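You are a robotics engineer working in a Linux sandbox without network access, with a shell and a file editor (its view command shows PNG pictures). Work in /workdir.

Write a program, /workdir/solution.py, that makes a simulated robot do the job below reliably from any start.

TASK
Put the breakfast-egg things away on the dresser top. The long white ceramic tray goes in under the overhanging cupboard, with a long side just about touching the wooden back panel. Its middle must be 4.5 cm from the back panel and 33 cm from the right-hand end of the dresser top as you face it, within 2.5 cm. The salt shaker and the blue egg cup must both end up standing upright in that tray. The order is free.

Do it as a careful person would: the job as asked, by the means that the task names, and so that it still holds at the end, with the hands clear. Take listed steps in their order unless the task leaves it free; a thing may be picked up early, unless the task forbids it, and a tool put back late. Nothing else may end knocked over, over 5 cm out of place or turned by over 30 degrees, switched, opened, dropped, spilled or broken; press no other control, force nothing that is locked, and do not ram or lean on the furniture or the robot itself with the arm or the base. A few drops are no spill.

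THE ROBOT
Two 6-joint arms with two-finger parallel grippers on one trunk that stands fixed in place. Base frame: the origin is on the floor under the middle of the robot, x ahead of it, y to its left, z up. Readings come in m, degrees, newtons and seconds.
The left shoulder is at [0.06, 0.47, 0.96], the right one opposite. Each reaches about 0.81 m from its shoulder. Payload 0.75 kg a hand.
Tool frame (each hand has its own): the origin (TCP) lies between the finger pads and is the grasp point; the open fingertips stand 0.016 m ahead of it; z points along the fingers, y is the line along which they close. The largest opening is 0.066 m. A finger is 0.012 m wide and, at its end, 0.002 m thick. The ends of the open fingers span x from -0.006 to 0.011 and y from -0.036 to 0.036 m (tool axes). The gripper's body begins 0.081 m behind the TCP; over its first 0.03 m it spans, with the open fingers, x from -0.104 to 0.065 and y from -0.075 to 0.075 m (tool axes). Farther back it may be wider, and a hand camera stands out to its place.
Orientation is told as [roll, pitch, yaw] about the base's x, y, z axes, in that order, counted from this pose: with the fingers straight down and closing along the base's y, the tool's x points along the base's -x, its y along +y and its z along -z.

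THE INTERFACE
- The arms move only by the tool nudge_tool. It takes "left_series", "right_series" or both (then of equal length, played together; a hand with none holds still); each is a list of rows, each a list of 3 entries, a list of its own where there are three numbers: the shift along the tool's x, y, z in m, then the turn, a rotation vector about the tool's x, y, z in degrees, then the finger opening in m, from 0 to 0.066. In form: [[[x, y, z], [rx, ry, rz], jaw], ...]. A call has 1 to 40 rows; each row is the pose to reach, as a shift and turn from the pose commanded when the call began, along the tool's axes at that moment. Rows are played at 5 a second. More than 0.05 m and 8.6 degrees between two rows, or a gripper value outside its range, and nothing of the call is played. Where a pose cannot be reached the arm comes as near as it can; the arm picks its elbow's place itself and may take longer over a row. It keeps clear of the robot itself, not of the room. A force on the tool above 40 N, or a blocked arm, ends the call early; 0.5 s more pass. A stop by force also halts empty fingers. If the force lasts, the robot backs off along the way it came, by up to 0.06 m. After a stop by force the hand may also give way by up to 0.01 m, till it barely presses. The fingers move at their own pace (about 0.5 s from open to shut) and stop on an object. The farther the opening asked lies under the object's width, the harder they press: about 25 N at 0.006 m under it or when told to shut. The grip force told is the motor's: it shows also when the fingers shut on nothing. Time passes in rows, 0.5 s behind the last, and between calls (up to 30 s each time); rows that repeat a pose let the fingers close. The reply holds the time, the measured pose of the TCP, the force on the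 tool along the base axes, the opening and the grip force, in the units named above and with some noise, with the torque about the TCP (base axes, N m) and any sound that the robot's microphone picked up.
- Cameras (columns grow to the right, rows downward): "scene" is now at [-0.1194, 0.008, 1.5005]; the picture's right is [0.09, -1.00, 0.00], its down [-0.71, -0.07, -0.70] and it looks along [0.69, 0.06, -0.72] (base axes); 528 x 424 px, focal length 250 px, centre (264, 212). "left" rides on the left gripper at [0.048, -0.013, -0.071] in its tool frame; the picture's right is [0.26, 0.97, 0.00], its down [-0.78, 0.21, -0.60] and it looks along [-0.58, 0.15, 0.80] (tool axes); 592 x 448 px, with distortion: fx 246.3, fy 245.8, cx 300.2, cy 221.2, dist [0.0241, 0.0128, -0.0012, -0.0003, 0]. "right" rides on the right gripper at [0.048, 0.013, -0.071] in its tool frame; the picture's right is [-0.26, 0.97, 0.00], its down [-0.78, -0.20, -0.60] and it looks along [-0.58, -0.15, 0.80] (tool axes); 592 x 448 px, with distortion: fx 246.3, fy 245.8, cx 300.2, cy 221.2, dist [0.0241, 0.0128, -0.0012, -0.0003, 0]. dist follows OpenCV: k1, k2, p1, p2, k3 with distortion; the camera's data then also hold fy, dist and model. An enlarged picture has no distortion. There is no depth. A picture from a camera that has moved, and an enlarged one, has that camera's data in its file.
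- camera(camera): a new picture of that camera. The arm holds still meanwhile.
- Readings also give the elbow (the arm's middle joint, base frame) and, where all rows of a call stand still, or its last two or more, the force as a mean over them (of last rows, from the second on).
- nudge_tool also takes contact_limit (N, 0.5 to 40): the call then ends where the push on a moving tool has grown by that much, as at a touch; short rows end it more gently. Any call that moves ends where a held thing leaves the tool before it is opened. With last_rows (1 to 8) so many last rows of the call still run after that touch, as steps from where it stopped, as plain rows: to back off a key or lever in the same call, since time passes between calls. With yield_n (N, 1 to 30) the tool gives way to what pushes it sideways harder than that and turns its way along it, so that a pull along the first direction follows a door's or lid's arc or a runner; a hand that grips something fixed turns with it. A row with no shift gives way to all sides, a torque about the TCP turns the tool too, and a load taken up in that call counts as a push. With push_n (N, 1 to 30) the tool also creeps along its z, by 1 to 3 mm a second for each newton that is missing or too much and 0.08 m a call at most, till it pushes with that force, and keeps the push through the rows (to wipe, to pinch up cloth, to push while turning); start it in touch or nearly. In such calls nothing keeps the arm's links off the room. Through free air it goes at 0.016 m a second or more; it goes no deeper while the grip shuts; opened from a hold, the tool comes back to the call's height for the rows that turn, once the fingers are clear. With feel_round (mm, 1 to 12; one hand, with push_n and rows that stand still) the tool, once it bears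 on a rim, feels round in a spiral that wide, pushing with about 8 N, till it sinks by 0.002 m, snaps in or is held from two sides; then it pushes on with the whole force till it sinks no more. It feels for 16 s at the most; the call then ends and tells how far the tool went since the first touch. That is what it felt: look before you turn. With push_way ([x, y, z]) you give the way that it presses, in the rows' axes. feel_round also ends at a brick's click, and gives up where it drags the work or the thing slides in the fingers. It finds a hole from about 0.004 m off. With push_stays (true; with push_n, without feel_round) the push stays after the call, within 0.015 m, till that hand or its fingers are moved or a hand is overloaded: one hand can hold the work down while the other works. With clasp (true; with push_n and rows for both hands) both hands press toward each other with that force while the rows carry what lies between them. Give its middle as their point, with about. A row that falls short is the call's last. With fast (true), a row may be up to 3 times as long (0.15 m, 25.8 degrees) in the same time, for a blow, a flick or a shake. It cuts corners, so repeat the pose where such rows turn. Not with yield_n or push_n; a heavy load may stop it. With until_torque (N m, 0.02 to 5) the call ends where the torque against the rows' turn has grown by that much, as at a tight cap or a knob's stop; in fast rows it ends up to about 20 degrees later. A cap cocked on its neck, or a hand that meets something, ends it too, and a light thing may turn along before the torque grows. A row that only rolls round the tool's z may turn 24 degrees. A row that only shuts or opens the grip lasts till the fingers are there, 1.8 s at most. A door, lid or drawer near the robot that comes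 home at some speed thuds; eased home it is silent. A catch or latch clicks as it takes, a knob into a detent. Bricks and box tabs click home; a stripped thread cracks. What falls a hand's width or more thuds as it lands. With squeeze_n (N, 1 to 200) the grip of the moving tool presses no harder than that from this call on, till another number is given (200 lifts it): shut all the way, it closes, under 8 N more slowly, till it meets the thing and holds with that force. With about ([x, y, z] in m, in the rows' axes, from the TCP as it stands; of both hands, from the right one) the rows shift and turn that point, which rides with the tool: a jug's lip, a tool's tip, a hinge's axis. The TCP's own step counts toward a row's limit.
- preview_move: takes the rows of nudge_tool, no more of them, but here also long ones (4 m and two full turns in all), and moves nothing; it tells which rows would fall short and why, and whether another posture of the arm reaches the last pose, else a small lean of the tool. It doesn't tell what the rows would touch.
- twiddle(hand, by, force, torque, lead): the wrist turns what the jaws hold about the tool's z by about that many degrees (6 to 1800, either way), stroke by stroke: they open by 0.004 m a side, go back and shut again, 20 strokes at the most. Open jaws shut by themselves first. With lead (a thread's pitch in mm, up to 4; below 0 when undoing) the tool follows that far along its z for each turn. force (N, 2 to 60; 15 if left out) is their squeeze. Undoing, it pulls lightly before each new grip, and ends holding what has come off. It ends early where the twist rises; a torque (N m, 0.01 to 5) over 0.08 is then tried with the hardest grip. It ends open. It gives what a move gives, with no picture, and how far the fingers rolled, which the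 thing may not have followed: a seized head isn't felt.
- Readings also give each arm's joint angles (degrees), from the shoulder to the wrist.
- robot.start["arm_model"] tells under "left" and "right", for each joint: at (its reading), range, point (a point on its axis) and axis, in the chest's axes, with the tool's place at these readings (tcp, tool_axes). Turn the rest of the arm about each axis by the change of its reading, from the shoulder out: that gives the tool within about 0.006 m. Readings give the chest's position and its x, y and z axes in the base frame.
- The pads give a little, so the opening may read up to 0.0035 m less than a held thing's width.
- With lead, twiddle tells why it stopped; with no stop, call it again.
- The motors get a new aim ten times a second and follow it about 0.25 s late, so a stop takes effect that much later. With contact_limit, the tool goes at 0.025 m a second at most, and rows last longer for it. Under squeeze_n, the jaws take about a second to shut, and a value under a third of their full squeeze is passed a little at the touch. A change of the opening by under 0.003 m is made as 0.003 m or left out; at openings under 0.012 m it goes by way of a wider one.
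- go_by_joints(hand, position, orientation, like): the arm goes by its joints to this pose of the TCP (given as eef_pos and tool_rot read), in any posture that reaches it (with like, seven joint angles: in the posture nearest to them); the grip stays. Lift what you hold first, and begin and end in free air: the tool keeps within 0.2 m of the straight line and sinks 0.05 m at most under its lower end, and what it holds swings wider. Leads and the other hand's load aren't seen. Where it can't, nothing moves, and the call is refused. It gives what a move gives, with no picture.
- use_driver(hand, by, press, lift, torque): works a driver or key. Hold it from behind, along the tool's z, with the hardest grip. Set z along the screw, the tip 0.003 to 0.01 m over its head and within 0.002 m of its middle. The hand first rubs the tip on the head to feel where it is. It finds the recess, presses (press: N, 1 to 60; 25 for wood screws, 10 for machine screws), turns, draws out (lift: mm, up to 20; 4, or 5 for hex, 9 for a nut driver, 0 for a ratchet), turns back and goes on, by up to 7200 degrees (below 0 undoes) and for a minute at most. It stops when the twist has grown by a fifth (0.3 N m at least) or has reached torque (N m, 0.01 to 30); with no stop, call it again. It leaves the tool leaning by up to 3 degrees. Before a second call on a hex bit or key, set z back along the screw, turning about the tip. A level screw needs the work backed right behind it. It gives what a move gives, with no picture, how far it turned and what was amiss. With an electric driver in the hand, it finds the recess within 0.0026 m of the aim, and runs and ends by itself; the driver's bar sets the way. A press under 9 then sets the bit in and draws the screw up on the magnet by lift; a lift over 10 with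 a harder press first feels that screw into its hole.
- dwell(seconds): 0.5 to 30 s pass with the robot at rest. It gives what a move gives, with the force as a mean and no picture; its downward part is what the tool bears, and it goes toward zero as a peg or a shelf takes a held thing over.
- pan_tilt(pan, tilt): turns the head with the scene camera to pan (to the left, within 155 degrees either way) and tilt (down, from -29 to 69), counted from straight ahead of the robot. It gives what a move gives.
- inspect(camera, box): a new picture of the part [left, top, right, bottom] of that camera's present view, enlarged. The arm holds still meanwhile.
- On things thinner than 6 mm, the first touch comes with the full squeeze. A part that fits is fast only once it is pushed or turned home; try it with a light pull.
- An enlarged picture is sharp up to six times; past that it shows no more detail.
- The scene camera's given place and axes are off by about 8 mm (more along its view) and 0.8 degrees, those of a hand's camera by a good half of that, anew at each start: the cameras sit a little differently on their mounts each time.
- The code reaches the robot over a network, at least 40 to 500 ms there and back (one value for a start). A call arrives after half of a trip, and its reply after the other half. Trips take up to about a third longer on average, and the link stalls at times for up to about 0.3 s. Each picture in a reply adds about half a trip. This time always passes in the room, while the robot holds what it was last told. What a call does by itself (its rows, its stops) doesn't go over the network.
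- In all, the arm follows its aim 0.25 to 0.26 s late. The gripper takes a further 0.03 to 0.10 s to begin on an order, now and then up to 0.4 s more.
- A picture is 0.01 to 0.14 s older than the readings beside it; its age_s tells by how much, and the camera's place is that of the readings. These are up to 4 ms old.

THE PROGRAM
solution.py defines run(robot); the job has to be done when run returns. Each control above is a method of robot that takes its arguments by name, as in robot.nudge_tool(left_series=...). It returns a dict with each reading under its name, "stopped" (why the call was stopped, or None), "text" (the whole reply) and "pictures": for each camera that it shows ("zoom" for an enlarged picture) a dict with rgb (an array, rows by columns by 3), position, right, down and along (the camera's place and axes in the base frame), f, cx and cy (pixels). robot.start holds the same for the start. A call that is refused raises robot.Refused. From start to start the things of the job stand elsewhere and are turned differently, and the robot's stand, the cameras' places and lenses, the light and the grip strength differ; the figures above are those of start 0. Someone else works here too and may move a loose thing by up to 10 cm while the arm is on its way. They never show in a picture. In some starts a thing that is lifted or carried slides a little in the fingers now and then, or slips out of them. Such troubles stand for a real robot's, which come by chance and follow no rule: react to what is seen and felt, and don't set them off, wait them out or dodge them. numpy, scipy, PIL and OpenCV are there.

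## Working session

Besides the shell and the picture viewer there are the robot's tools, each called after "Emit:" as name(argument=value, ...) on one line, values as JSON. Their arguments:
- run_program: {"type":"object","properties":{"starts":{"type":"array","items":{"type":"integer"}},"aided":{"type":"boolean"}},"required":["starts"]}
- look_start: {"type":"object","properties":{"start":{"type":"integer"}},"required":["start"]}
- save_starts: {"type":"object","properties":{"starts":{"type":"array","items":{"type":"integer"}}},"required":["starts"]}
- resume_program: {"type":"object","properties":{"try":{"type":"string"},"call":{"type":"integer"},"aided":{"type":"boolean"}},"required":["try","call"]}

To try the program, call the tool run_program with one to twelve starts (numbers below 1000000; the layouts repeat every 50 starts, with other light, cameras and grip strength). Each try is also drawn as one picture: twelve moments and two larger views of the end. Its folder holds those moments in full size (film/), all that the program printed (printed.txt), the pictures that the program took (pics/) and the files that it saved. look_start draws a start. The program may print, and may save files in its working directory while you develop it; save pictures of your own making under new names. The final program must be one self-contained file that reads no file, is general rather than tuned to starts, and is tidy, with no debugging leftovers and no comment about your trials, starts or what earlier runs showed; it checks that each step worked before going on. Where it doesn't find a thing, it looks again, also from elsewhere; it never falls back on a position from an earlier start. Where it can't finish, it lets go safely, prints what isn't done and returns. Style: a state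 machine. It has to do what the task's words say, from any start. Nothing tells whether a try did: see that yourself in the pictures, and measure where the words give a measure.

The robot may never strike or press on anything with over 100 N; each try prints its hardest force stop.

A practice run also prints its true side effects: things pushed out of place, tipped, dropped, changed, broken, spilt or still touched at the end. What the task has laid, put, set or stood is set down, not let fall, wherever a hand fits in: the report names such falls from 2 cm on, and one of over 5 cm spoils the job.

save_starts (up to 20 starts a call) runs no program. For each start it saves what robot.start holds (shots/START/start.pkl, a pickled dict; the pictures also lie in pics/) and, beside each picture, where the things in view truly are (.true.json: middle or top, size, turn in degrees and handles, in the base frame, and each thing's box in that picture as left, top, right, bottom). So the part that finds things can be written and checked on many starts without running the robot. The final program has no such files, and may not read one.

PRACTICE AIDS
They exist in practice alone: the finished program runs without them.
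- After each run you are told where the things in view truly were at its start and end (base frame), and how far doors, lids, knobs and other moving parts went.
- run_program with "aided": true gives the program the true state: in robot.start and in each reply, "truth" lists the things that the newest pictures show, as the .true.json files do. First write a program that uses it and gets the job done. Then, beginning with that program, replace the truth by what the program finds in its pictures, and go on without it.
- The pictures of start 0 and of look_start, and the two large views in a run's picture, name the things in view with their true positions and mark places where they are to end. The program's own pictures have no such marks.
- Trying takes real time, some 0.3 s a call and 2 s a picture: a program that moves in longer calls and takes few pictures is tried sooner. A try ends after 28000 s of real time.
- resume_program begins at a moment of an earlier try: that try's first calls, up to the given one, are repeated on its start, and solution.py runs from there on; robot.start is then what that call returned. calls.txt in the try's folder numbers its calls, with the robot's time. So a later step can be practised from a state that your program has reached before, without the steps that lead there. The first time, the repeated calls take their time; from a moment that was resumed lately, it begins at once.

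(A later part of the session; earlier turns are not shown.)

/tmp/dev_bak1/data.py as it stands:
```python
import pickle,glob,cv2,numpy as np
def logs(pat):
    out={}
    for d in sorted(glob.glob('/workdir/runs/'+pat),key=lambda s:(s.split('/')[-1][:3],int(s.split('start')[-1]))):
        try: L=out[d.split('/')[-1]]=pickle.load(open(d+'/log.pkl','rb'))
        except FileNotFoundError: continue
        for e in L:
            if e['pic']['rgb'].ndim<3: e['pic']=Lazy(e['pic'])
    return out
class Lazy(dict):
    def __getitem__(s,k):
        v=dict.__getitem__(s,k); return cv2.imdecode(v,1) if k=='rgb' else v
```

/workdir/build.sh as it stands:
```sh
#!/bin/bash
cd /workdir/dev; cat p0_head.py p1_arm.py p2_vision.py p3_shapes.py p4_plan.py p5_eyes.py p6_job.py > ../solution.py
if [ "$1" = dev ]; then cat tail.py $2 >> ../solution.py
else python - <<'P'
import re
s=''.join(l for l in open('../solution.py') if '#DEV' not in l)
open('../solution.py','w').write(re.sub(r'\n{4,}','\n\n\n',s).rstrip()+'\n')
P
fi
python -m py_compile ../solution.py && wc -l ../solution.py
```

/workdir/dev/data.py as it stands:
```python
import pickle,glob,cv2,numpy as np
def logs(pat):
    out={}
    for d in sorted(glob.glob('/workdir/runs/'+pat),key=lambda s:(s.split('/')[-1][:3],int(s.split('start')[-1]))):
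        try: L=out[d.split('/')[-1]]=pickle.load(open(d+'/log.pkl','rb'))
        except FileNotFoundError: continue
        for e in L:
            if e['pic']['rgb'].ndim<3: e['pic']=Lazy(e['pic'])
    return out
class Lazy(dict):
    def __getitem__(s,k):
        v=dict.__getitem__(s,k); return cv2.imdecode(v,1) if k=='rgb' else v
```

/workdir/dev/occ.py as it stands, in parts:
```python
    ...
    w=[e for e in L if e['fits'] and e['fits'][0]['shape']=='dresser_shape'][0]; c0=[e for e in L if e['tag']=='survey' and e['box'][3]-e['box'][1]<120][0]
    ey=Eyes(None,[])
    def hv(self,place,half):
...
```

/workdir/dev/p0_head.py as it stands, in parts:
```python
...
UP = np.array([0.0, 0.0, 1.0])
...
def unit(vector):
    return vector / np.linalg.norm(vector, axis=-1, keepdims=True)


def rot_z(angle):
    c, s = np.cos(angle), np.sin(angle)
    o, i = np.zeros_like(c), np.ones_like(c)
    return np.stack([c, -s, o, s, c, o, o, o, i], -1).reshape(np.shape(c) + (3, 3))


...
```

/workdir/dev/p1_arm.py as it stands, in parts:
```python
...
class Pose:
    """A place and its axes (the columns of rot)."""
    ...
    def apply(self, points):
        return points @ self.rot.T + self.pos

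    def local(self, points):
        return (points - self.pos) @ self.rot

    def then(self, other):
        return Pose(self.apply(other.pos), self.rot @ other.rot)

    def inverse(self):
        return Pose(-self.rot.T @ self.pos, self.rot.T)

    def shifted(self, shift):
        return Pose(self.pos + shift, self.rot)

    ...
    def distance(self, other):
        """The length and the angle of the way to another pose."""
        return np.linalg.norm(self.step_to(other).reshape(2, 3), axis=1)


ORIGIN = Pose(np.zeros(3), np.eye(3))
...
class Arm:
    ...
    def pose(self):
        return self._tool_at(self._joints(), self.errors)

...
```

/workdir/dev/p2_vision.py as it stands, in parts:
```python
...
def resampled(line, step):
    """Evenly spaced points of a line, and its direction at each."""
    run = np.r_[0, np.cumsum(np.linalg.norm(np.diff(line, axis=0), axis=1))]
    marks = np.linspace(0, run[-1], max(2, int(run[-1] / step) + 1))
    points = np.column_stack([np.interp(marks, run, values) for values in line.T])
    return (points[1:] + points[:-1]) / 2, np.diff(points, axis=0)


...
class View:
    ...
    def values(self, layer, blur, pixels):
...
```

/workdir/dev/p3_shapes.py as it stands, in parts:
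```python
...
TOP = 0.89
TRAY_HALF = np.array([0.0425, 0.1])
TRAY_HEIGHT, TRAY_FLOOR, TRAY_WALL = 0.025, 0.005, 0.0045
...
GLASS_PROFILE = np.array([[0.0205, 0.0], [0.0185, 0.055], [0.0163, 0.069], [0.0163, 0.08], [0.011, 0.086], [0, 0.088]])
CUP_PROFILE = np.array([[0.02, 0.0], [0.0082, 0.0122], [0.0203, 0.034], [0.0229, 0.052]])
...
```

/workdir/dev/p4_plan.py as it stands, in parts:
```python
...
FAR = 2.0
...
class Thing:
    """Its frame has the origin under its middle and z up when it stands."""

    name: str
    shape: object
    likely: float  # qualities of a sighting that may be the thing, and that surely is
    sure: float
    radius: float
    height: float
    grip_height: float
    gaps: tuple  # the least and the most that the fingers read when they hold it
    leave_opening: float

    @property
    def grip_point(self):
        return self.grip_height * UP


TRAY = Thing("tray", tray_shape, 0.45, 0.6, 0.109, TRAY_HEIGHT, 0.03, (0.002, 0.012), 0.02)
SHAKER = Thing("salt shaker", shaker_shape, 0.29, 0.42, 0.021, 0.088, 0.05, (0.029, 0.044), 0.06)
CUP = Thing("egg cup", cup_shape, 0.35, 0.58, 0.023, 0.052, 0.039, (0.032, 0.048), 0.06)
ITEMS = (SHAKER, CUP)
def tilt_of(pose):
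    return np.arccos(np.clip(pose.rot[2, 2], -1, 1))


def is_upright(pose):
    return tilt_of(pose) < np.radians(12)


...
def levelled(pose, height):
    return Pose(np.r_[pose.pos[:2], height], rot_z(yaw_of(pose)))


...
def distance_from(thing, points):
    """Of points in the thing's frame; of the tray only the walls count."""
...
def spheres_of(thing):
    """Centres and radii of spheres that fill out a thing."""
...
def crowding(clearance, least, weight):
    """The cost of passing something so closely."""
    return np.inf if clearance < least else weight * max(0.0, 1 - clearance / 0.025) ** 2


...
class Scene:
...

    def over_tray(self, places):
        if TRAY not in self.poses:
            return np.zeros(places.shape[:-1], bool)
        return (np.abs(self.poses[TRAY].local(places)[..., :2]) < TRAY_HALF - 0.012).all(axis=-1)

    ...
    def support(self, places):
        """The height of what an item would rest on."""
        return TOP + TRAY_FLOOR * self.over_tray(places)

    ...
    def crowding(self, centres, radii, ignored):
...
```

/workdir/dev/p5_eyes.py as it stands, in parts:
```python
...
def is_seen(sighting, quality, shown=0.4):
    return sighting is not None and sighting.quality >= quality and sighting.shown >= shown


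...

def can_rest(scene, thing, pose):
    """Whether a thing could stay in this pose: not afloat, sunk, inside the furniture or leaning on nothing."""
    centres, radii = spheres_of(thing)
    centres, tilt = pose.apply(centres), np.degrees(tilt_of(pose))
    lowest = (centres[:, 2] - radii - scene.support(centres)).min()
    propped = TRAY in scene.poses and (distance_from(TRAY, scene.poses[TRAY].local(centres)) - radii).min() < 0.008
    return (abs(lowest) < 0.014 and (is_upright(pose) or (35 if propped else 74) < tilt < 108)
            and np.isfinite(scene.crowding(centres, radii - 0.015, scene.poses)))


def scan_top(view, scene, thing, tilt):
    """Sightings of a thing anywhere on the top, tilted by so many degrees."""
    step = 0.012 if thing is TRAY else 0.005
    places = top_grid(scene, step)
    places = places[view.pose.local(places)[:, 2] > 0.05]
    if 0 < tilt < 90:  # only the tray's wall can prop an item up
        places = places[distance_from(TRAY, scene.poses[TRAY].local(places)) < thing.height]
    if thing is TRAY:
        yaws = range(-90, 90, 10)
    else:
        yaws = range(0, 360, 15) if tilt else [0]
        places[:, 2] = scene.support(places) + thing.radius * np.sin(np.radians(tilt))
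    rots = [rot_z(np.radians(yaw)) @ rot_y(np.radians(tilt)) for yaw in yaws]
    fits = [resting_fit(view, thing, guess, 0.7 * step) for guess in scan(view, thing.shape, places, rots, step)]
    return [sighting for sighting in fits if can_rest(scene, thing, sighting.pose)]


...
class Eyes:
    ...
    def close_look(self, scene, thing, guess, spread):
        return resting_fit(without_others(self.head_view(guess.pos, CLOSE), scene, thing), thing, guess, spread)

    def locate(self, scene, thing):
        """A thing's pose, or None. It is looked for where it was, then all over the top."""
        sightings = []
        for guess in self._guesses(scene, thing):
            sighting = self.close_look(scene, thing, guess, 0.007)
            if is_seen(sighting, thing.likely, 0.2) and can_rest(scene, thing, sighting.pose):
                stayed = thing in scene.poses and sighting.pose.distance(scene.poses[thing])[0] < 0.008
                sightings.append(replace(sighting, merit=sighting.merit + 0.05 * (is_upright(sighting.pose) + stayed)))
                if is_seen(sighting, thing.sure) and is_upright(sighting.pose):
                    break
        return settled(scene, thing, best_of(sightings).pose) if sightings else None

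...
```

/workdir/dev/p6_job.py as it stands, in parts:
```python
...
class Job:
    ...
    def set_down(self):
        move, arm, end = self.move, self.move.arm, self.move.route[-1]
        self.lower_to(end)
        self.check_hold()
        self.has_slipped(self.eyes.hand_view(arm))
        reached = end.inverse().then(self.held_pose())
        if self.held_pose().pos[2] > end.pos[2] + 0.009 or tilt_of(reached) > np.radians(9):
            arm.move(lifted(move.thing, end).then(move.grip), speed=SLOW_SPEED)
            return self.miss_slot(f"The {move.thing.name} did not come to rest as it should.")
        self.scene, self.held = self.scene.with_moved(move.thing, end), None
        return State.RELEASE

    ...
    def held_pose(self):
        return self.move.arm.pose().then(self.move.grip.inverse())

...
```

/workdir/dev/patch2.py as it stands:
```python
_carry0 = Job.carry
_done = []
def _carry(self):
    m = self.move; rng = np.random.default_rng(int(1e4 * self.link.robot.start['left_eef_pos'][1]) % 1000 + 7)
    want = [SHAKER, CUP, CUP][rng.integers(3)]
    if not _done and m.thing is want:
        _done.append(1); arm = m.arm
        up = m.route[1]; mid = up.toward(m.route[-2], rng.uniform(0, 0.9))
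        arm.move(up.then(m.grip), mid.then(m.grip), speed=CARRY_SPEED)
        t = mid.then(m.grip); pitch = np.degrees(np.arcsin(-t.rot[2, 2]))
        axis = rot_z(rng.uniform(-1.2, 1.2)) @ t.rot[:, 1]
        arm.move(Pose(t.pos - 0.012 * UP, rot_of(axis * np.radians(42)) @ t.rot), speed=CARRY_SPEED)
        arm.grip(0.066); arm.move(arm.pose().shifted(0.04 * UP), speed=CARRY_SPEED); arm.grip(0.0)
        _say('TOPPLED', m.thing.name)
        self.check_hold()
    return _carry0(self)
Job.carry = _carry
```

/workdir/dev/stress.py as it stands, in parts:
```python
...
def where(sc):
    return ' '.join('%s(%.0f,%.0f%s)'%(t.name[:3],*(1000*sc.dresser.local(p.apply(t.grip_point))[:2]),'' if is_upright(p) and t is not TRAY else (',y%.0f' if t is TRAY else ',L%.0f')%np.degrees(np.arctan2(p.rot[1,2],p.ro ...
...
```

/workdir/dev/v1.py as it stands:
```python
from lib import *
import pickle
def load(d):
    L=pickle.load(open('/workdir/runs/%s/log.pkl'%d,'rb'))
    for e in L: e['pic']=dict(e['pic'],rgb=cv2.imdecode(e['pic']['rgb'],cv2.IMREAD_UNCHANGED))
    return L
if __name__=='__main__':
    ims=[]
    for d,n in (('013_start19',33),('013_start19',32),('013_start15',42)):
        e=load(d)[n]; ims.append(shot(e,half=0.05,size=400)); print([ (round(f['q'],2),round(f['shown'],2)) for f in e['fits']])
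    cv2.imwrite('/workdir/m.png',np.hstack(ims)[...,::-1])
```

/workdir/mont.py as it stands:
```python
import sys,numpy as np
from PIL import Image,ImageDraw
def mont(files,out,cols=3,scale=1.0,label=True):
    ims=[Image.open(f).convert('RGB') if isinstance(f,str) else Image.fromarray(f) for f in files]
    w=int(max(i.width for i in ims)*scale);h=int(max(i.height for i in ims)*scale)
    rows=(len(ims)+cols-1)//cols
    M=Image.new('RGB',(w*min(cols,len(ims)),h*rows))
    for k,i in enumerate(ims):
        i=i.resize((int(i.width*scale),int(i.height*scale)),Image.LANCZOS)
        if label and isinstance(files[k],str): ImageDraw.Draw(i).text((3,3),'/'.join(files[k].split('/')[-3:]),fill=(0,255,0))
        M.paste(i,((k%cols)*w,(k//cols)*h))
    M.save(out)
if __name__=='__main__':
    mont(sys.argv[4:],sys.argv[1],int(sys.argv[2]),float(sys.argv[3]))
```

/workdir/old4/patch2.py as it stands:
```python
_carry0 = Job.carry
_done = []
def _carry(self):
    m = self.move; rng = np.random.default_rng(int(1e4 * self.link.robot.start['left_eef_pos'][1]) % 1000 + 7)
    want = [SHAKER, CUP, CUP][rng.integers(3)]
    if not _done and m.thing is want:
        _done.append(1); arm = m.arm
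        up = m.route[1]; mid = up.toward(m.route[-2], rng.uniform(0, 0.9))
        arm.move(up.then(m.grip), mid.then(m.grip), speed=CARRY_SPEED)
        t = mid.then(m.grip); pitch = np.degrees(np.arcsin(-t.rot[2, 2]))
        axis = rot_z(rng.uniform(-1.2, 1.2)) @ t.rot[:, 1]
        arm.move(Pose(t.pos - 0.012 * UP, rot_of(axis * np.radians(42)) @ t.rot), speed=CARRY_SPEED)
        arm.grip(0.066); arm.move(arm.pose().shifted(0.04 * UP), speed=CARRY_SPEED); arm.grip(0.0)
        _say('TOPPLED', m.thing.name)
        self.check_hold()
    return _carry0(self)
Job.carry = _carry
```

```bash
cd /workdir/dev; export OMP_NUM_THREADS=1; cat > rest_eval.py <<'P'
from lib import *
import pickle
D=pickle.load(open('rest.pkl','rb'))
PROF={SHAKER:GLASS_PROFILE,CUP:CUP_PROFILE}
def surface(item):
    line=resampled(np.column_stack([PROF[item][:,0],0*PROF[item][:,0],PROF[item][:,1]]),0.003)[0]
    return np.vstack(line@rot_z(np.linspace(0,2*np.pi,24,endpoint=False)))
def rested(scene,item,pose,eye):
    pts=pose.apply(surface(item)); mid=pose.apply(item.height/2*UP)
    ahead=(pts-mid)[:,:2]@pose.rot[:2,2]>0
    shifts=np.outer(np.arange(-0.024,0.025,0.001),unit(mid-eye))
    P=pts+shifts[:,None]
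    gaps=P[...,2]-TOP
    if TRAY in scene.poses:
        loc=scene.poses[TRAY].local(P)
        gaps=np.minimum(gaps,distance_from(TRAY,loc)); gaps=np.where((np.abs(loc[...,:2])<TRAY_HALF).all(-1),np.minimum(gaps,loc[...,2]-TRAY_FLOOR),gaps)
    mis=np.maximum(np.abs(gaps[:,ahead].min(1)),np.abs(gaps[:,~ahead].min(1)))
    k=np.argmin(mis+0.05*np.linalg.norm(shifts,axis=1))
    return pose.shifted(shifts[k]),mis[k],np.linalg.norm(shifts[k])
seen=set()
for o in D:
    item=SHAKER if o['thing']=='salt shaker' else CUP
    key=(o['run'],tuple((o['true']*100).round()))
    if key in seen: continue
    seen.add(key)
    sc=Scene(ORIGIN,np.array([0,FAR]),{TRAY:levelled(Pose(*o['tray']),TOP)})
    print(o['run'],o['n'],item.name,'z%.0f'%(1000*(o['true'][2]-TOP)))
    rows={}
    for f in o['fits']:
        if f['q']<item.likely or f['shown']<0.2: continue
        p=Pose(*f['pose']); e0=1000*np.linalg.norm(p.apply(item.height/2*UP)-o['true'])
        if is_upright(p): r='   up q%.2f s%.2f e%.0f'%(f['q'],f['shown'],e0); k=('u',round(e0/4))
        else:
            p2,mis,sh=rested(sc,item,p,f['cam'][0]); e1=1000*np.linalg.norm(p2.apply(item.height/2*UP)-o['true'])
            r='   t%.0f q%.2f s%.2f e%.0f>%.0f mis%.1f sh%.0f'%(np.degrees(tilt_of(p)),f['q'],f['shown'],e0,e1,1000*mis,1000*sh); k=(round(np.degrees(tilt_of(p))/6),round(e0/5))
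        if k not in rows or rows[k][0]<f['q']: rows[k]=(f['q'],r)
    print(' |'.join(r for _,r in sorted(rows.values(),reverse=True)[:4]))
P
python rest_eval.py
```

```text
/028_start73 47 egg cup z22
   up q0.50 s1.00 e6
/028_start73 65 egg cup z22
   up q0.49 s1.00 e5
/028_start73 69 egg cup z22
   up q0.48 s1.00 e5
/028_start73 102 egg cup z22
   up q0.50 s1.00 e6
/028_start74 20 salt shaker z19
   t95 q0.46 s0.90 e2>1 mis0.3 sh3 |   t95 q0.45 s0.90 e4>1 mis0.6 sh5 |   t111 q0.37 s0.99 e20>20 mis4.4 sh0 |   t85 q0.34 s0.83 e2>4 mis2.9 sh2
/028_start74 108 salt shaker z19
   t95 q0.47 s1.00 e2>1 mis0.2 sh3 |   t95 q0.47 s1.00 e3>1 mis0.3 sh4 |   t83 q0.32 s1.00 e3>5 mis3.3 sh2
/028_start76 42 egg cup z22
   t86 q0.72 s1.00 e1>1 mis0.5 sh2 |   t86 q0.69 s1.00 e20>2 mis0.3 sh21 |   t97 q0.40 s1.00 e5>3 mis4.8 sh3
/028_start81 43 egg cup z22
   t87 q0.72 s1.00 e4>2 mis0.5 sh3 |   t133 q0.46 s1.00 e17>17 mis2.6 sh0 |   t94 q0.40 s1.00 e9>5 mis4.0 sh5
/028_start81 78 egg cup z21
   t88 q0.71 s1.00 e4>2 mis1.2 sh2 |   t98 q0.45 s1.00 e7>4 mis4.5 sh4 |   t98 q0.45 s1.00 e8>4 mis4.8 sh5
/028_start83 40 egg cup z22
   t87 q0.75 s1.00 e1>2 mis0.7 sh2 |   t87 q0.75 s1.00 e18>1 mis0.8 sh19 |   t87 q0.74 s1.00 e18>2 mis0.5 sh20 |   t98 q0.44 s1.00 e3>3 mis4.6 sh5
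/028_start83 69 egg cup z22
   t87 q0.73 s1.00 e2>1 mis1.1 sh2 |   t96 q0.50 s1.00 e5>3 mis4.6 sh3
/029_start73 43 egg cup z22
   t86 q0.67 s1.00 e19>2 mis0.6 sh21 |   t86 q0.67 s1.00 e1>3 mis0.4 sh3 |   up q0.47 s1.00 e6 |   up q0.47 s1.00 e6
/029_start73 73 egg cup z22
   t88 q0.73 s1.00 e1>2 mis1.3 sh2 |   t90 q0.41 s1.00 e4>6 mis2.0 sh3
/029_start74 20 salt shaker z35
   t36 q0.50 s1.00 e34>46 mis0.8 sh15 |   t75 q0.45 s1.00 e5>1 mis1.3 sh5 |   t43 q0.41 s1.00 e5>14 mis7.1 sh9 |   t96 q0.36 s1.00 e25>29 mis1.9 sh4
/029_start74 48 salt shaker z35
   t76 q0.46 s1.00 e5>1 mis0.4 sh5 |   t97 q0.39 s1.00 e24>27 mis2.1 sh3 |   t69 q0.33 s1.00 e7>3 mis7.4 sh7 |   t69 q0.32 s1.00 e8>3 mis7.3 sh8
/029_start74 134 salt shaker z35
   t78 q0.42 s1.00 e6>1 mis0.5 sh5 |   t38 q0.37 s1.00 e5>15 mis7.3 sh11 |   t97 q0.36 s1.00 e24>26 mis2.1 sh2
/029_start77 39 egg cup z22
   t87 q0.67 s1.00 e5>4 mis0.7 sh2 |   t95 q0.42 s1.00 e9>4 mis4.4 sh6
/029_start78 25 salt shaker z19
   t94 q0.49 s1.00 e2>2 mis0.4 sh2 |   t65 q0.35 s1.00 e17>25 mis8.4 sh12 |   t84 q0.33 s1.00 e1>3 mis3.1 sh2 |   up q0.30 s0.26 e193
/030_start74 20 salt shaker z35
   t37 q0.52 s1.00 e33>44 mis1.2 sh13 |   t38 q0.49 s1.00 e31>44 mis0.3 sh15 |   t77 q0.48 s1.00 e5>1 mis0.7 sh5 |   t96 q0.39 s1.00 e26>27 mis1.9 sh1
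/030_start74 80 salt shaker z35
   t76 q0.44 s1.00 e6>1 mis0.7 sh6 |   t41 q0.41 s1.00 e29>42 mis2.2 sh15 |   t41 q0.41 s1.00 e4>16 mis6.2 sh12 |   up q0.31 s0.23 e99
/030_start74 105 salt shaker z35
   t55 q0.44 s1.00 e21>18 mis6.2 sh3 |   t74 q0.42 s1.00 e21>2 mis1.8 sh20 |   t77 q0.39 s1.00 e4>1 mis0.2 sh5 |   t64 q0.37 s1.00 e12>6 mis5.2 sh7
/030_start74 262 salt shaker z35
   t39 q0.41 s1.00 e4>15 mis7.1 sh11 |   t97 q0.35 s1.00 e24>26 mis2.2 sh2 |   t40 q0.31 s1.00 e30>41 mis1.9 sh13
/030_start74 301 salt shaker z34
   t50 q0.32 s1.00 e16>18 mis3.5 sh12 |   t65 q0.31 s1.00 e11>4 mis5.2 sh8 |   t92 q0.30 s1.00 e18>16 mis2.0 sh2 |   up q0.29 s0.24 e89
/030_start74 416 salt shaker z19
   t92 q0.43 s1.00 e4>5 mis0.4 sh2 |   t45 q0.34 s1.00 e251>252 mis6.6 sh3 |   t46 q0.33 s1.00 e253>254 mis6.3 sh9
/030_start79 42 egg cup z22
   t87 q0.69 s1.00 e21>1 mis0.7 sh21 |   t86 q0.68 s1.00 e2>1 mis0.5 sh2 |   up q0.51 s1.00 e8 |   t98 q0.44 s1.00 e4>2 mis4.7 sh6
/030_start79 181 egg cup z21
   t88 q0.74 s1.00 e4>2 mis1.1 sh3 |   t92 q0.40 s1.00 e9>7 mis2.6 sh3
/030_start84 42 egg cup z22
   t87 q0.73 s1.00 e4>3 mis0.7 sh2 |   t99 q0.45 s1.00 e5>2 mis5.0 sh5
/030_start84 71 egg cup z22
   t87 q0.72 s1.00 e3>2 mis0.8 sh2 |   t99 q0.46 s1.00 e7>4 mis4.7 sh5 |   t100 q0.45 s1.00 e8>4 mis5.0 sh5
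/030_start85 20 salt shaker z32
   t73 q0.46 s1.00 e10>1 mis0.4 sh9 |   t96 q0.37 s1.00 e27>26 mis3.1 sh1 |   up q0.33 s0.22 e197 |   t47 q0.31 s1.00 e88>85 mis0.5 sh13
/030_start85 46 salt shaker z19
   t93 q0.44 s1.00 e3>1 mis0.3 sh3 |   t52 q0.42 s1.00 e9>15 mis9.7 sh22 |   t111 q0.40 s1.00 e7>7 mis4.1 sh0 |   up q0.35 s0.21 e245
/030_start85 113 salt shaker z19
   t50 q0.60 s0.50 e217>214 mis9.1 sh5 |   t92 q0.46 s1.00 e2>2 mis0.5 sh2 |   t91 q0.46 s1.00 e3>3 mis0.6 sh3 |   t67 q0.29 s0.39 e209>215 mis7.6 sh8
```

```bash
cd /workdir/dev; python - <<'P'
def sub(p,old,new):
    s=open(p).read(); assert s.count(old)==1,(p,old); open(p,'w').write(s.replace(old,new))
s=open('p5_eyes.py').read(); a=s.index('def can_rest'); b=s.index('def scan_top')
new='''def nearest_rest(scene, item, pose, eye):
    """Shift a toppled item along the line of sight till both its ends bear on something; tell the miss too."""
    side = resampled(np.insert(item.profile, 1, 0, axis=1), 0.003)[0]
    skin, middle = pose.apply(np.vstack(side @ rot_z(np.radians(range(0, 360, 15))))), pose.apply(item.height / 2 * UP)
    ahead = (skin - middle)[:, :2] @ pose.rot[:2, 2] > 0
    shifts = np.outer(np.arange(-0.024, 0.025, 0.001), unit(middle - eye))
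    points = skin + shifts[:, None]
    gaps = points[..., 2] - scene.support(points)
    if TRAY in scene.poses:
        gaps = np.minimum(gaps, distance_from(TRAY, scene.poses[TRAY].local(points)))
    misses = np.abs([gaps[:, end].min(axis=1) for end in (ahead, ~ahead)]).max(axis=0)
    best = np.argmin(misses + 0.05 * np.linalg.norm(shifts, axis=1))
    return pose.shifted(shifts[best]), misses[best]


def at_rest(scene, thing, sighting, eye):
    """The sighting, ranked by how likely the thing is to rest so; None if it can't."""
    if not is_upright(sighting.pose):
        tilt = np.degrees(tilt_of(sighting.pose))
        pose, miss = nearest_rest(scene, thing, sighting.pose, eye)
        if miss > 0.006 or not 30 < tilt < 108:
            return None
        sighting = replace(sighting, pose=pose, merit=sighting.merit - 15 * miss - (0.12 if tilt < 58 else 0.04))
    centres, radii = spheres_of(thing)
    return sighting if np.isfinite(scene.crowding(sighting.pose.apply(centres), radii - 0.015, scene.poses)) else None


'''
open('p5_eyes.py','w').write(s[:a]+new+s[b:])
sub('p5_eyes.py',"""    return [sighting for sighting in fits if can_rest(scene, thing, sighting.pose)]
""","""    return list(filter(None, (at_rest(scene, thing, sighting, view.pose.pos) for sighting in fits)))
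""")
sub('p5_eyes.py',"""            sighting = self.close_look(scene, thing, guess, 0.007)
            if is_seen(sighting, thing.likely, 0.2) and can_rest(scene, thing, sighting.pose):
                stayed = thing in scene.poses and sighting.pose.distance(scene.poses[thing])[0] < 0.008
                sightings.append(replace(sighting, merit=sighting.merit + 0.05 * (is_upright(sighting.pose) + stayed)))
""","""            sighting = at_rest(scene, thing, self.close_look(scene, thing, guess, 0.007), self.whole.pose.pos)
            if is_seen(sighting, thing.likely, 0.2):
                stayed = thing in scene.poses and sighting.pose.distance(scene.poses[thing])[0] < 0.008
                sightings.append(replace(sighting, merit=sighting.merit + 0.05 * (stayed and is_upright(guess))))
""")
sub('p4_plan.py',"""    leave_opening: float

""","""    leave_opening: float
    profile: np.ndarray = None  # radii and heights, if it is round

""")
sub('p4_plan.py',"(0.029, 0.044), 0.06)","(0.029, 0.044), 0.06, GLASS_PROFILE)")
sub('p4_plan.py',"(0.032, 0.048), 0.06)","(0.032, 0.048), 0.06, CUP_PROFILE)")
sub('p4_plan.py',"def over_tray(self, places):","def over_tray(self, places, inset=0.012):")
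sub('p4_plan.py',"TRAY_HALF - 0.012).all","TRAY_HALF - inset).all")
sub('p4_plan.py',"TRAY_FLOOR * self.over_tray(places)","TRAY_FLOOR * self.over_tray(places, 0.0)")
sub('p6_job.py',"""        reached = end.inverse().then(self.held_pose())
        if self.held_pose().pos[2] > end.pos[2] + 0.009 or tilt_of(reached) > np.radians(9):
""","""        reached = self.held_pose()
        leeway = 0.009 + 0.004 * self.missed_slots  # a thing that stops high at every place is held lower than it seems
        if reached.pos[2] > end.pos[2] + leeway or tilt_of(end.inverse().then(reached)) > np.radians(9):
""")
P
awk 'length>120' p?_*.py; grep -n can_rest *.py; export OMP_NUM_THREADS=1; python occ.py
```

```text
Traceback (most recent call last):
  File "/workdir/dev/occ.py", line 20, in <module>
    qs.clear(); p=ey.locate(sc,t)
                  ~~~~~~~~~^^^^^^
  File "p5_eyes", line 199, in locate
AttributeError: 'NoneType' object has no attribute 'pose'
```

```bash
cd /workdir/dev; sed -i 's/ey=Eyes(None,\[\])/ey=Eyes(None,[]); ey.whole=View(w["pic"])/' occ.py; export OMP_NUM_THREADS=1; python occ.py; cd ..; ./build.sh dev patch2.py; df -h /workdir | tail -1
```

```text
54 tra [-0.  1.] 0.85/1.00 | sal [-2.  1.] 0.51/1.00 | egg [-1.  1.] 0.73/0.39 0.18/0.89 0.24/0.29 0.34/0.93 0.70/0.33 0.69/0.35 | sal [-2.  1.] 0.53/0.76 | tra [-0.  1.] 0.85/1.00 []
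58 tra [-2. -1.] 0.84/1.00 | sal [-1. -0.] 0.48/1.00 | egg [-0.  1.] 0.71/0.59 | sal [-1. -0.] 0.48/0.97 | tra [-2. -1.] 0.84/1.00 []
61 tra [-1. -0.] 0.85/1.00 | sal [-2.  0.] 0.49/1.00 | egg [ 0. -0.] 0.75/0.38 0.26/0.90 0.14/1.00 0.30/0.74 0.31/1.00 0.29/0.70 | sal [-2.  0.] 0.49/0.79 | tra [-1. -0.] 0.85/1.00 []
63 tra [-0. -0.] 0.85/1.00 | sal [-2.  0.] 0.52/1.00 | egg [ 0. -0.] 0.74/0.31 0.23/0.92 0.17/1.00 0.28/0.91 0.31/1.00 0.22/0.82 | sal [-2.  0.] 0.53/0.75 | tra [-0. -0.] 0.85/1.00 []
66 tra [-2. -0.] 0.85/1.00 | sal [-1. -0.] 0.36/1.00 0.27/1.00 0.25/1.00 0.29/1.00 0.20/1.00 0.20/1.00 | egg [-2. -0.] 0.68/0.89 | sal [-1. -0.] 0.39/0.91 0.39/0.91 0.20/1.00 0.41/0.20 0.23/0.91 0.20/1.00 0.14/1.00 0.39/0.91 0.29/0.71 0.16/1.00 0.29/1.00 0.21/0.90 0.20/1.00 | tra [-1. -0.] 0.85/1.00 []
1736 ../solution.py
/dev/vda        252G  9.8G   72G  12% /
```

Emit:
run_program(starts=[74,79,86,124,128,129], aided=true)

```text
start 74: the program ran to its end; ended at 558 s after 417 calls; force stops 0; side effects: salt shaker tipped; picture: runs/031_start74/film.png
truly, at the start (base frame, m): boiled potato dish middle [0.467, 0.166, 0.902], turned 0.0 degrees; dresser top top [0.536, 0.45, 0.89], turned -90.0 degrees; salt shaker middle [0.419, 0.019, 0.934], turned 142.0 degrees; egg cup middle [0.555, -0.035, 0.916], turned -32.0 degrees; right dresser drawer middle [0.476, 0.15, 0.774], slid to 0.0 (shut 0.0, open 0.272); wine glass middle [0.601, 0.183, 1.334], turned -103.0 degrees; wine glass middle [0.601, 0.292, 1.334], turned -104.0 degrees; wine glass middle [0.598, 0.082, 1.334], turned -77.0 degrees; wine glass middle [0.598, 0.39, 1.334], turned -95.0 degrees; wine glass middle [0.602, -0.018, 1.334], turned -81.0 degrees; tea caddy lid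 middle [0.697, 0.48, 0.995], turned to -0.0 degrees (shut 0.0, open 100.0)
truly, at the end (base frame, m): boiled potato dish middle [0.402, 0.026, 0.902], turned -1.0 degrees; dresser top top [0.536, 0.45, 0.89], turned -90.0 degrees; salt shaker middle [0.496, -0.051, 0.909], turned 59.0 degrees; egg cup middle [0.407, 0.049, 0.921], turned -55.0 degrees; green coffee cup middle [0.591, 0.61, 1.292], turned -91.0 degrees; left dresser drawer middle [0.476, 0.75, 0.774], slid to 0.0 (shut 0.0, open 0.272); wine glass middle [0.598, 0.39, 1.334], turned -95.0 degrees; tea caddy lid middle [0.697, 0.48, 0.995], turned to -0.0 degrees (shut 0.0, open 100.0)
truly, parts that move: right dresser drawer slides from 0 (shut) to 272 (open) mm: 0 at the start, 0 to 0 on the way, 0 at the end; tea caddy lid turns from 0 (shut) to 100 (open) degrees: -0 at the start, -0 to -0 on the way, -0 at the end; left dresser drawer slides from 0 (shut) to 272 (open) mm: 0 at the start, 0 to 0 on the way, 0 at the end; pasta caddy lid turns from 0 (shut) to 100 (open) degrees: -0 at the start, -0 to -0 on the way, -0 at the end
CARRY: the salt shaker is not in the fingers
The salt shaker has slid in the fingers.
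REROUTE: no place for the salt shaker was found
CHOOSE: no safe move was found
CHOOSE: no safe move was found
CHOOSE: no safe move was found
CHOOSE: no safe move was found
CHOOSE: no safe move was found
CHOOSE: no safe move was found
CHOOSE: no safe move was found
CHOOSE: no safe move was found
CHOOSE: no safe move was found
CHOOSE: no safe move was found
Not done: the salt shaker does not stand in the tray.
Not done: the tray is not in its place.

start 79: the program ran to its end; ended at 309 s after 217 calls; force stops 0; side effects: none; picture: runs/031_start79/film.png
truly, at the start (base frame, m): boiled potato dish middle [0.449, 0.172, 0.902], turned 0.0 degrees; dresser top top [0.536, 0.4, 0.89], turned -90.0 degrees; salt shaker middle [0.475, -0.08, 0.934], turned -25.0 degrees; egg cup middle [0.557, -0.151, 0.916], turned -121.0 degrees; wine glass middle [0.601, 0.242, 1.334], turned -104.0 degrees; wine glass middle [0.601, 0.132, 1.334], turned -103.0 degrees; wine glass middle [0.598, 0.34, 1.334], turned -95.0 degrees; wine glass middle [0.598, 0.032, 1.334], turned -77.0 degrees; wine glass middle [0.602, -0.068, 1.334], turned -81.0 degrees; right dresser drawer middle [0.476, 0.1, 0.774], slid to 0.0 (shut 0.0, open 0.272); tea caddy lid middle [0.647, 0.393, 0.995], turned to -0.0 degrees (shut 0.0, open 100.0)
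truly, at the end (base frame, m): boiled potato dish middle [0.723, 0.106, 0.902], turned 0.0 degrees; dresser top top [0.536, 0.4, 0.89], turned -90.0 degrees; salt shaker middle [0.726, 0.129, 0.939], turned 24.0 degrees; egg cup middle [0.724, 0.05, 0.921], turned -98.0 degrees; pasta caddy lid middle [0.647, 0.543, 1.015], turned to -0.0 degrees (shut 0.0, open 100.0); green coffee cup middle [0.592, 0.56, 1.292], turned -91.0 degrees; tea caddy lid middle [0.647, 0.393, 0.995], turned to -0.0 degrees (shut 0.0, open 100.0); left dresser drawer middle [0.476, 0.7, 0.774], slid to 0.0 (shut 0.0, open 0.272); pasta caddy middle [0.65, 0.543, 0.95], turned -90.0 degrees; sugar caddy lid middle [0.648, 0.693, 0.995], turned to -0.0 degrees (shut 0.0, open 100.0); tea caddy middle [0.65, 0.393, 0.94], turned -90.0 degrees
truly, parts that move: right dresser drawer slides from 0 (shut) to 272 (open) mm: 0 at the start, 0 to 0 on the way, 0 at the end; tea caddy lid turns from 0 (shut) to 100 (open) degrees: -0 at the start, -0 to -0 on the way, -0 at the end; pasta caddy lid turns from 0 (shut) to 100 (open) degrees: -0 at the start, -0 to -0 on the way, -0 at the end; left dresser drawer slides from 0 (shut) to 272 (open) mm: 0 at the start, 0 to 0 on the way, 0 at the end; sugar caddy lid turns from 0 (shut) to 100 (open) degrees: -0 at the start, -0 to -0 on the way, -0 at the end
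CARRY: the egg cup is not in the fingers
The tray is in its place, with the salt shaker and the egg cup standing in it.

start 86: the program ran to its end; ended at 312 s after 263 calls; force stops 0; side effects: none; picture: runs/031_start86/film.png
truly, at the start (base frame, m): boiled potato dish middle [0.538, 0.111, 0.902], turned 0.0 degrees; dresser top top [0.536, 0.4, 0.89], turned -90.0 degrees; salt shaker middle [0.351, -0.138, 0.934], turned -114.0 degrees; egg cup middle [0.556, -0.061, 0.916], turned -82.0 degrees; wine glass middle [0.601, 0.133, 1.334], turned -103.0 degrees; wine glass middle [0.601, 0.242, 1.334], turned -104.0 degrees; wine glass middle [0.598, 0.032, 1.334], turned -77.0 degrees; wine glass middle [0.598, 0.34, 1.334], turned -95.0 degrees; right dresser drawer middle [0.476, 0.1, 0.774], slid to 0.0 (shut 0.0, open 0.272); wine glass middle [0.602, -0.068, 1.334], turned -81.0 degrees; tea caddy lid middle [0.647, 0.382, 0.995], turned to -0.0 degrees (shut 0.0, open 100.0)
truly, at the end (base frame, m): boiled potato dish middle [0.723, 0.109, 0.902], turned 0.0 degrees; dresser top top [0.536, 0.4, 0.89], turned -90.0 degrees; salt shaker middle [0.726, 0.134, 0.939], turned -100.0 degrees; egg cup middle [0.72, 0.054, 0.921], turned -65.0 degrees; green coffee cup middle [0.591, 0.56, 1.292], turned -91.0 degrees; pasta caddy lid middle [0.647, 0.532, 1.015], turned to -0.0 degrees (shut 0.0, open 100.0); left dresser drawer middle [0.476, 0.7, 0.774], slid to 0.0 (shut 0.0, open 0.272); pasta caddy middle [0.65, 0.532, 0.95], turned -90.0 degrees; sugar caddy lid middle [0.647, 0.682, 0.995], turned to -0.0 degrees (shut 0.0, open 100.0); tea caddy lid middle [0.647, 0.382, 0.995], turned to -0.0 degrees (shut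 0.0, open 100.0)
truly, parts that move: right dresser drawer slides from 0 (shut) to 272 (open) mm: 0 at the start, 0 to 0 on the way, 0 at the end; tea caddy lid turns from 0 (shut) to 100 (open) degrees: -0 at the start, -0 to -0 on the way, -0 at the end; pasta caddy lid turns from 0 (shut) to 100 (open) degrees: -0 at the start, -0 to -0 on the way, -0 at the end; left dresser drawer slides from 0 (shut) to 272 (open) mm: 0 at the start, 0 to 0 on the way, 0 at the end; sugar caddy lid turns from 0 (shut) to 100 (open) degrees: -0 at the start, -0 to -0 on the way, -0 at the end
The salt shaker has slid in the fingers.
CARRY: the left arm was stopped in row 6 (left hand): the held thing left the tool; the commanded pose is now the measured one
CARRY: the egg cup is not in the fingers
The tray is in its place, with the salt shaker and the egg cup standing in it.

start 124: the program ran to its end; ended at 409 s after 276 calls; force stops 0; side effects: egg cup tipped; picture: runs/031_start124/film.png
truly, at the start (base frame, m): boiled potato dish middle [0.467, 0.166, 0.902], turned 0.0 degrees; dresser top top [0.536, 0.45, 0.89], turned -90.0 degrees; salt shaker middle [0.419, 0.019, 0.934], turned 142.0 degrees; egg cup middle [0.555, -0.035, 0.916], turned -32.0 degrees; right dresser drawer middle [0.476, 0.15, 0.774], slid to 0.0 (shut 0.0, open 0.272); wine glass middle [0.601, 0.183, 1.334], turned -103.0 degrees; wine glass middle [0.598, 0.082, 1.334], turned -77.0 degrees; wine glass middle [0.602, -0.018, 1.334], turned -81.0 degrees; tea caddy lid middle [0.697, 0.48, 0.995], turned to -0.0 degrees (shut 0.0, open 100.0)
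truly, at the end (base frame, m): boiled potato dish middle [0.467, 0.166, 0.902], turned 0.0 degrees; dresser top top [0.536, 0.45, 0.89], turned -90.0 degrees; salt shaker middle [0.469, 0.19, 0.939], turned 160.0 degrees; egg cup middle [0.573, -0.118, 0.912], turned 128.0 degrees; green coffee cup middle [0.591, 0.61, 1.292], turned -91.0 degrees; wine glass middle [0.598, 0.39, 1.334], turned -95.0 degrees; left dresser drawer middle [0.476, 0.75, 0.774], slid to 0.0 (shut 0.0, open 0.272); tea caddy lid middle [0.697, 0.48, 0.995], turned to -0.0 degrees (shut 0.0, open 100.0)
truly, parts that move: right dresser drawer slides from 0 (shut) to 272 (open) mm: 0 at the start, 0 to 0 on the way, 0 at the end; tea caddy lid turns from 0 (shut) to 100 (open) degrees: -0 at the start, -0 to -0 on the way, -0 at the end; left dresser drawer slides from 0 (shut) to 272 (open) mm: 0 at the start, 0 to 0 on the way, 0 at the end
APPROACH: the hand does not see the egg cup where it was
CARRY: the egg cup is not in the fingers
CHOOSE: no safe move was found
CHOOSE: no safe move was found
CHOOSE: no safe move was found
CHOOSE: no safe move was found
CHOOSE: no safe move was found
CHOOSE: no safe move was found
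CHOOSE: no safe move was found
CHOOSE: no safe move was found
CHOOSE: no safe move was found
CHOOSE: no safe move was found
Not done: the egg cup does not stand in the tray.
Not done: the tray is not in its place.

start 128: the program ran to its end; ended at 272 s after 269 calls; force stops 0; side effects: egg cup tipped; picture: runs/031_start128/film.png
truly, at the start (base frame, m): boiled potato dish middle [0.489, 0.032, 0.902], turned 0.0 degrees; dresser top top [0.536, 0.4, 0.89], turned -90.0 degrees; salt shaker middle [0.382, -0.025, 0.934], turned 71.0 degrees; egg cup middle [0.544, -0.139, 0.916], turned 154.0 degrees; right dresser drawer middle [0.476, 0.1, 0.774], slid to 0.0 (shut 0.0, open 0.272); wine glass middle [0.601, 0.132, 1.334], turned -103.0 degrees; wine glass middle [0.601, 0.242, 1.334], turned -104.0 degrees; wine glass middle [0.598, 0.032, 1.334], turned -77.0 degrees; wine glass middle [0.602, -0.068, 1.334], turned -81.0 degrees; tea caddy lid middle [0.647, 0.378, 0.995], turned to -0.0 degrees (shut 0.0, open 100.0); wine glass middle [0.598, 0.34, 1.334], turned -95.0 degrees; tea caddy middle [0.65, 0.378, 0.94], turned -90.0 degrees
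truly, at the end (base frame, m): boiled potato dish middle [0.489, 0.032, 0.902], turned 0.0 degrees; dresser top top [0.536, 0.4, 0.89], turned -90.0 degrees; salt shaker middle [0.49, 0.059, 0.939], turned 83.0 degrees; egg cup middle [0.5, -0.1, 0.912], turned 101.0 degrees; green coffee cup middle [0.592, 0.56, 1.292], turned -91.0 degrees; pasta caddy lid middle [0.647, 0.528, 1.015], turned to -0.0 degrees (shut 0.0, open 100.0); left dresser drawer middle [0.476, 0.7, 0.774], slid to 0.0 (shut 0.0, open 0.272); pasta caddy middle [0.65, 0.528, 0.95], turned -90.0 degrees; tea caddy lid middle [0.647, 0.378, 0.995], turned to -0.0 degrees (shut 0.0, open 100.0); sugar caddy lid middle [0.648, 0.678, 0.995], turned to -0.0 degrees (shut 0.0, open 100.0); tea caddy middle [0.65, 0.378, 0.94], turned -90.0 degrees; sugar caddy middle [0.65, 0.678, 0.94], turned -90.0 degrees
truly, parts that move: right dresser drawer slides from 0 (shut) to 272 (open) mm: 0 at the start, 0 to 0 on the way, 0 at the end; tea caddy lid turns from 0 (shut) to 100 (open) degrees: -0 at the start, -0 to -0 on the way, -0 at the end; pasta caddy lid turns from 0 (shut) to 100 (open) degrees: -0 at the start, -0 to -0 on the way, -0 at the end; left dresser drawer slides from 0 (shut) to 272 (open) mm: 0 at the start, 0 to 0 on the way, 0 at the end; sugar caddy lid turns from 0 (shut) to 100 (open) degrees: -0 at the start, -0 to -0 on the way, -0 at the end
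CARRY: the egg cup is not in the fingers
CHOOSE: no safe move was found
CHOOSE: no safe move was found
CHOOSE: no safe move was found
CHOOSE: no safe move was found
CHOOSE: no safe move was found
CHOOSE: no safe move was found
CHOOSE: no safe move was found
CHOOSE: no safe move was found
CHOOSE: no safe move was found
CHOOSE: no safe move was found
CHOOSE: no safe move was found
Not done: the egg cup does not stand in the tray.
Not done: the tray is not in its place.

start 129: the program ran to its end; ended at 518 s after 440 calls; force stops 0; side effects: salt shaker tipped; picture: runs/031_start129/film.png
truly, at the start (base frame, m): boiled potato dish middle [0.449, 0.172, 0.902], turned 0.0 degrees; dresser top top [0.536, 0.4, 0.89], turned -90.0 degrees; salt shaker middle [0.475, -0.08, 0.934], turned -25.0 degrees; egg cup middle [0.557, -0.151, 0.916], turned -121.0 degrees; left dresser drawer middle [0.476, 0.7, 0.774], slid to 0.0 (shut 0.0, open 0.272); flour caddy lid middle [0.648, 0.843, 1.045], turned to -0.0 degrees (shut 0.0, open 100.0); sugar caddy lid middle [0.648, 0.693, 0.995], turned to -0.0 degrees (shut 0.0, open 100.0); flour caddy middle [0.65, 0.843, 0.965], turned -90.0 degrees; sugar caddy middle [0.65, 0.693, 0.94], turned -90.0 degrees; saucer middle [0.634, 0.699, 1.274], turned -93.0 degrees; saucer middle [0.634, 0.699, 1.281], turned -93.0 degrees; saucer middle [0.634, 0.699, 1.288], turned -93.0 degrees; saucer middle [0.634, 0.699, 1.295], turned -93.0 degrees; green coffee cup middle [0.592, 0.56, 1.292], turned -91.0 degrees; wine glass middle [0.602, -0.068, 1.334], turned -81.0 degrees; pasta caddy lid middle [0.647, 0.543, 1.015], turned to -0.0 degrees (shut 0.0, open 100.0)
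truly, at the end (base frame, m): boiled potato dish middle [0.411, 0.177, 0.902], turned 1.0 degrees; dresser top top [0.536, 0.4, 0.89], turned -90.0 degrees; salt shaker middle [0.473, -0.013, 0.909], turned 69.0 degrees; egg cup middle [0.412, 0.122, 0.921], turned -55.0 degrees; pasta caddy lid middle [0.647, 0.543, 1.015], turned to -0.0 degrees (shut 0.0, open 100.0); green coffee cup middle [0.592, 0.56, 1.292], turned -91.0 degrees; left dresser drawer middle [0.476, 0.7, 0.774], slid to 0.0 (shut 0.0, open 0.272); pasta caddy middle [0.65, 0.543, 0.95], turned -90.0 degrees; tea caddy lid middle [0.647, 0.393, 0.995], turned to -0.0 degrees (shut 0.0, open 100.0); sugar caddy lid middle [0.648, 0.693, 0.995], turned to -0.0 degrees (shut 0.0, open 100.0); tea caddy middle [0.65, 0.393, 0.94], turned -90.0 degrees
truly, parts that move: left dresser drawer slides from 0 (shut) to 272 (open) mm: 0 at the start, 0 to 0 on the way, 0 at the end; flour caddy lid turns from 0 (shut) to 100 (open) degrees: -0 at the start, -0 to -0 on the way, -0 at the end; sugar caddy lid turns from 0 (shut) to 100 (open) degrees: -0 at the start, -0 to -0 on the way, -0 at the end; pasta caddy lid turns from 0 (shut) to 100 (open) degrees: -0 at the start, -0 to -0 on the way, -0 at the end; tea caddy lid turns from 0 (shut) to 100 (open) degrees: -0 at the start, -0 to -0 on the way, -0 at the end; right dresser drawer slides from 0 (shut) to 272 (open) mm: 0 at the start, 0 to 0 on the way, 0 at the end
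CARRY: the salt shaker is not in the fingers
CHOOSE: no safe move was found
CHOOSE: no safe move was found
CHOOSE: no safe move was found
CHOOSE: no safe move was found
CHOOSE: no safe move was found
CHOOSE: no safe move was found
CHOOSE: no safe move was found
CHOOSE: no safe move was found
CHOOSE: no safe move was found
CHOOSE: no safe move was found
CHOOSE: no safe move was found
Not done: the salt shaker does not stand in the tray.
Not done: the tray is not in its place.
```

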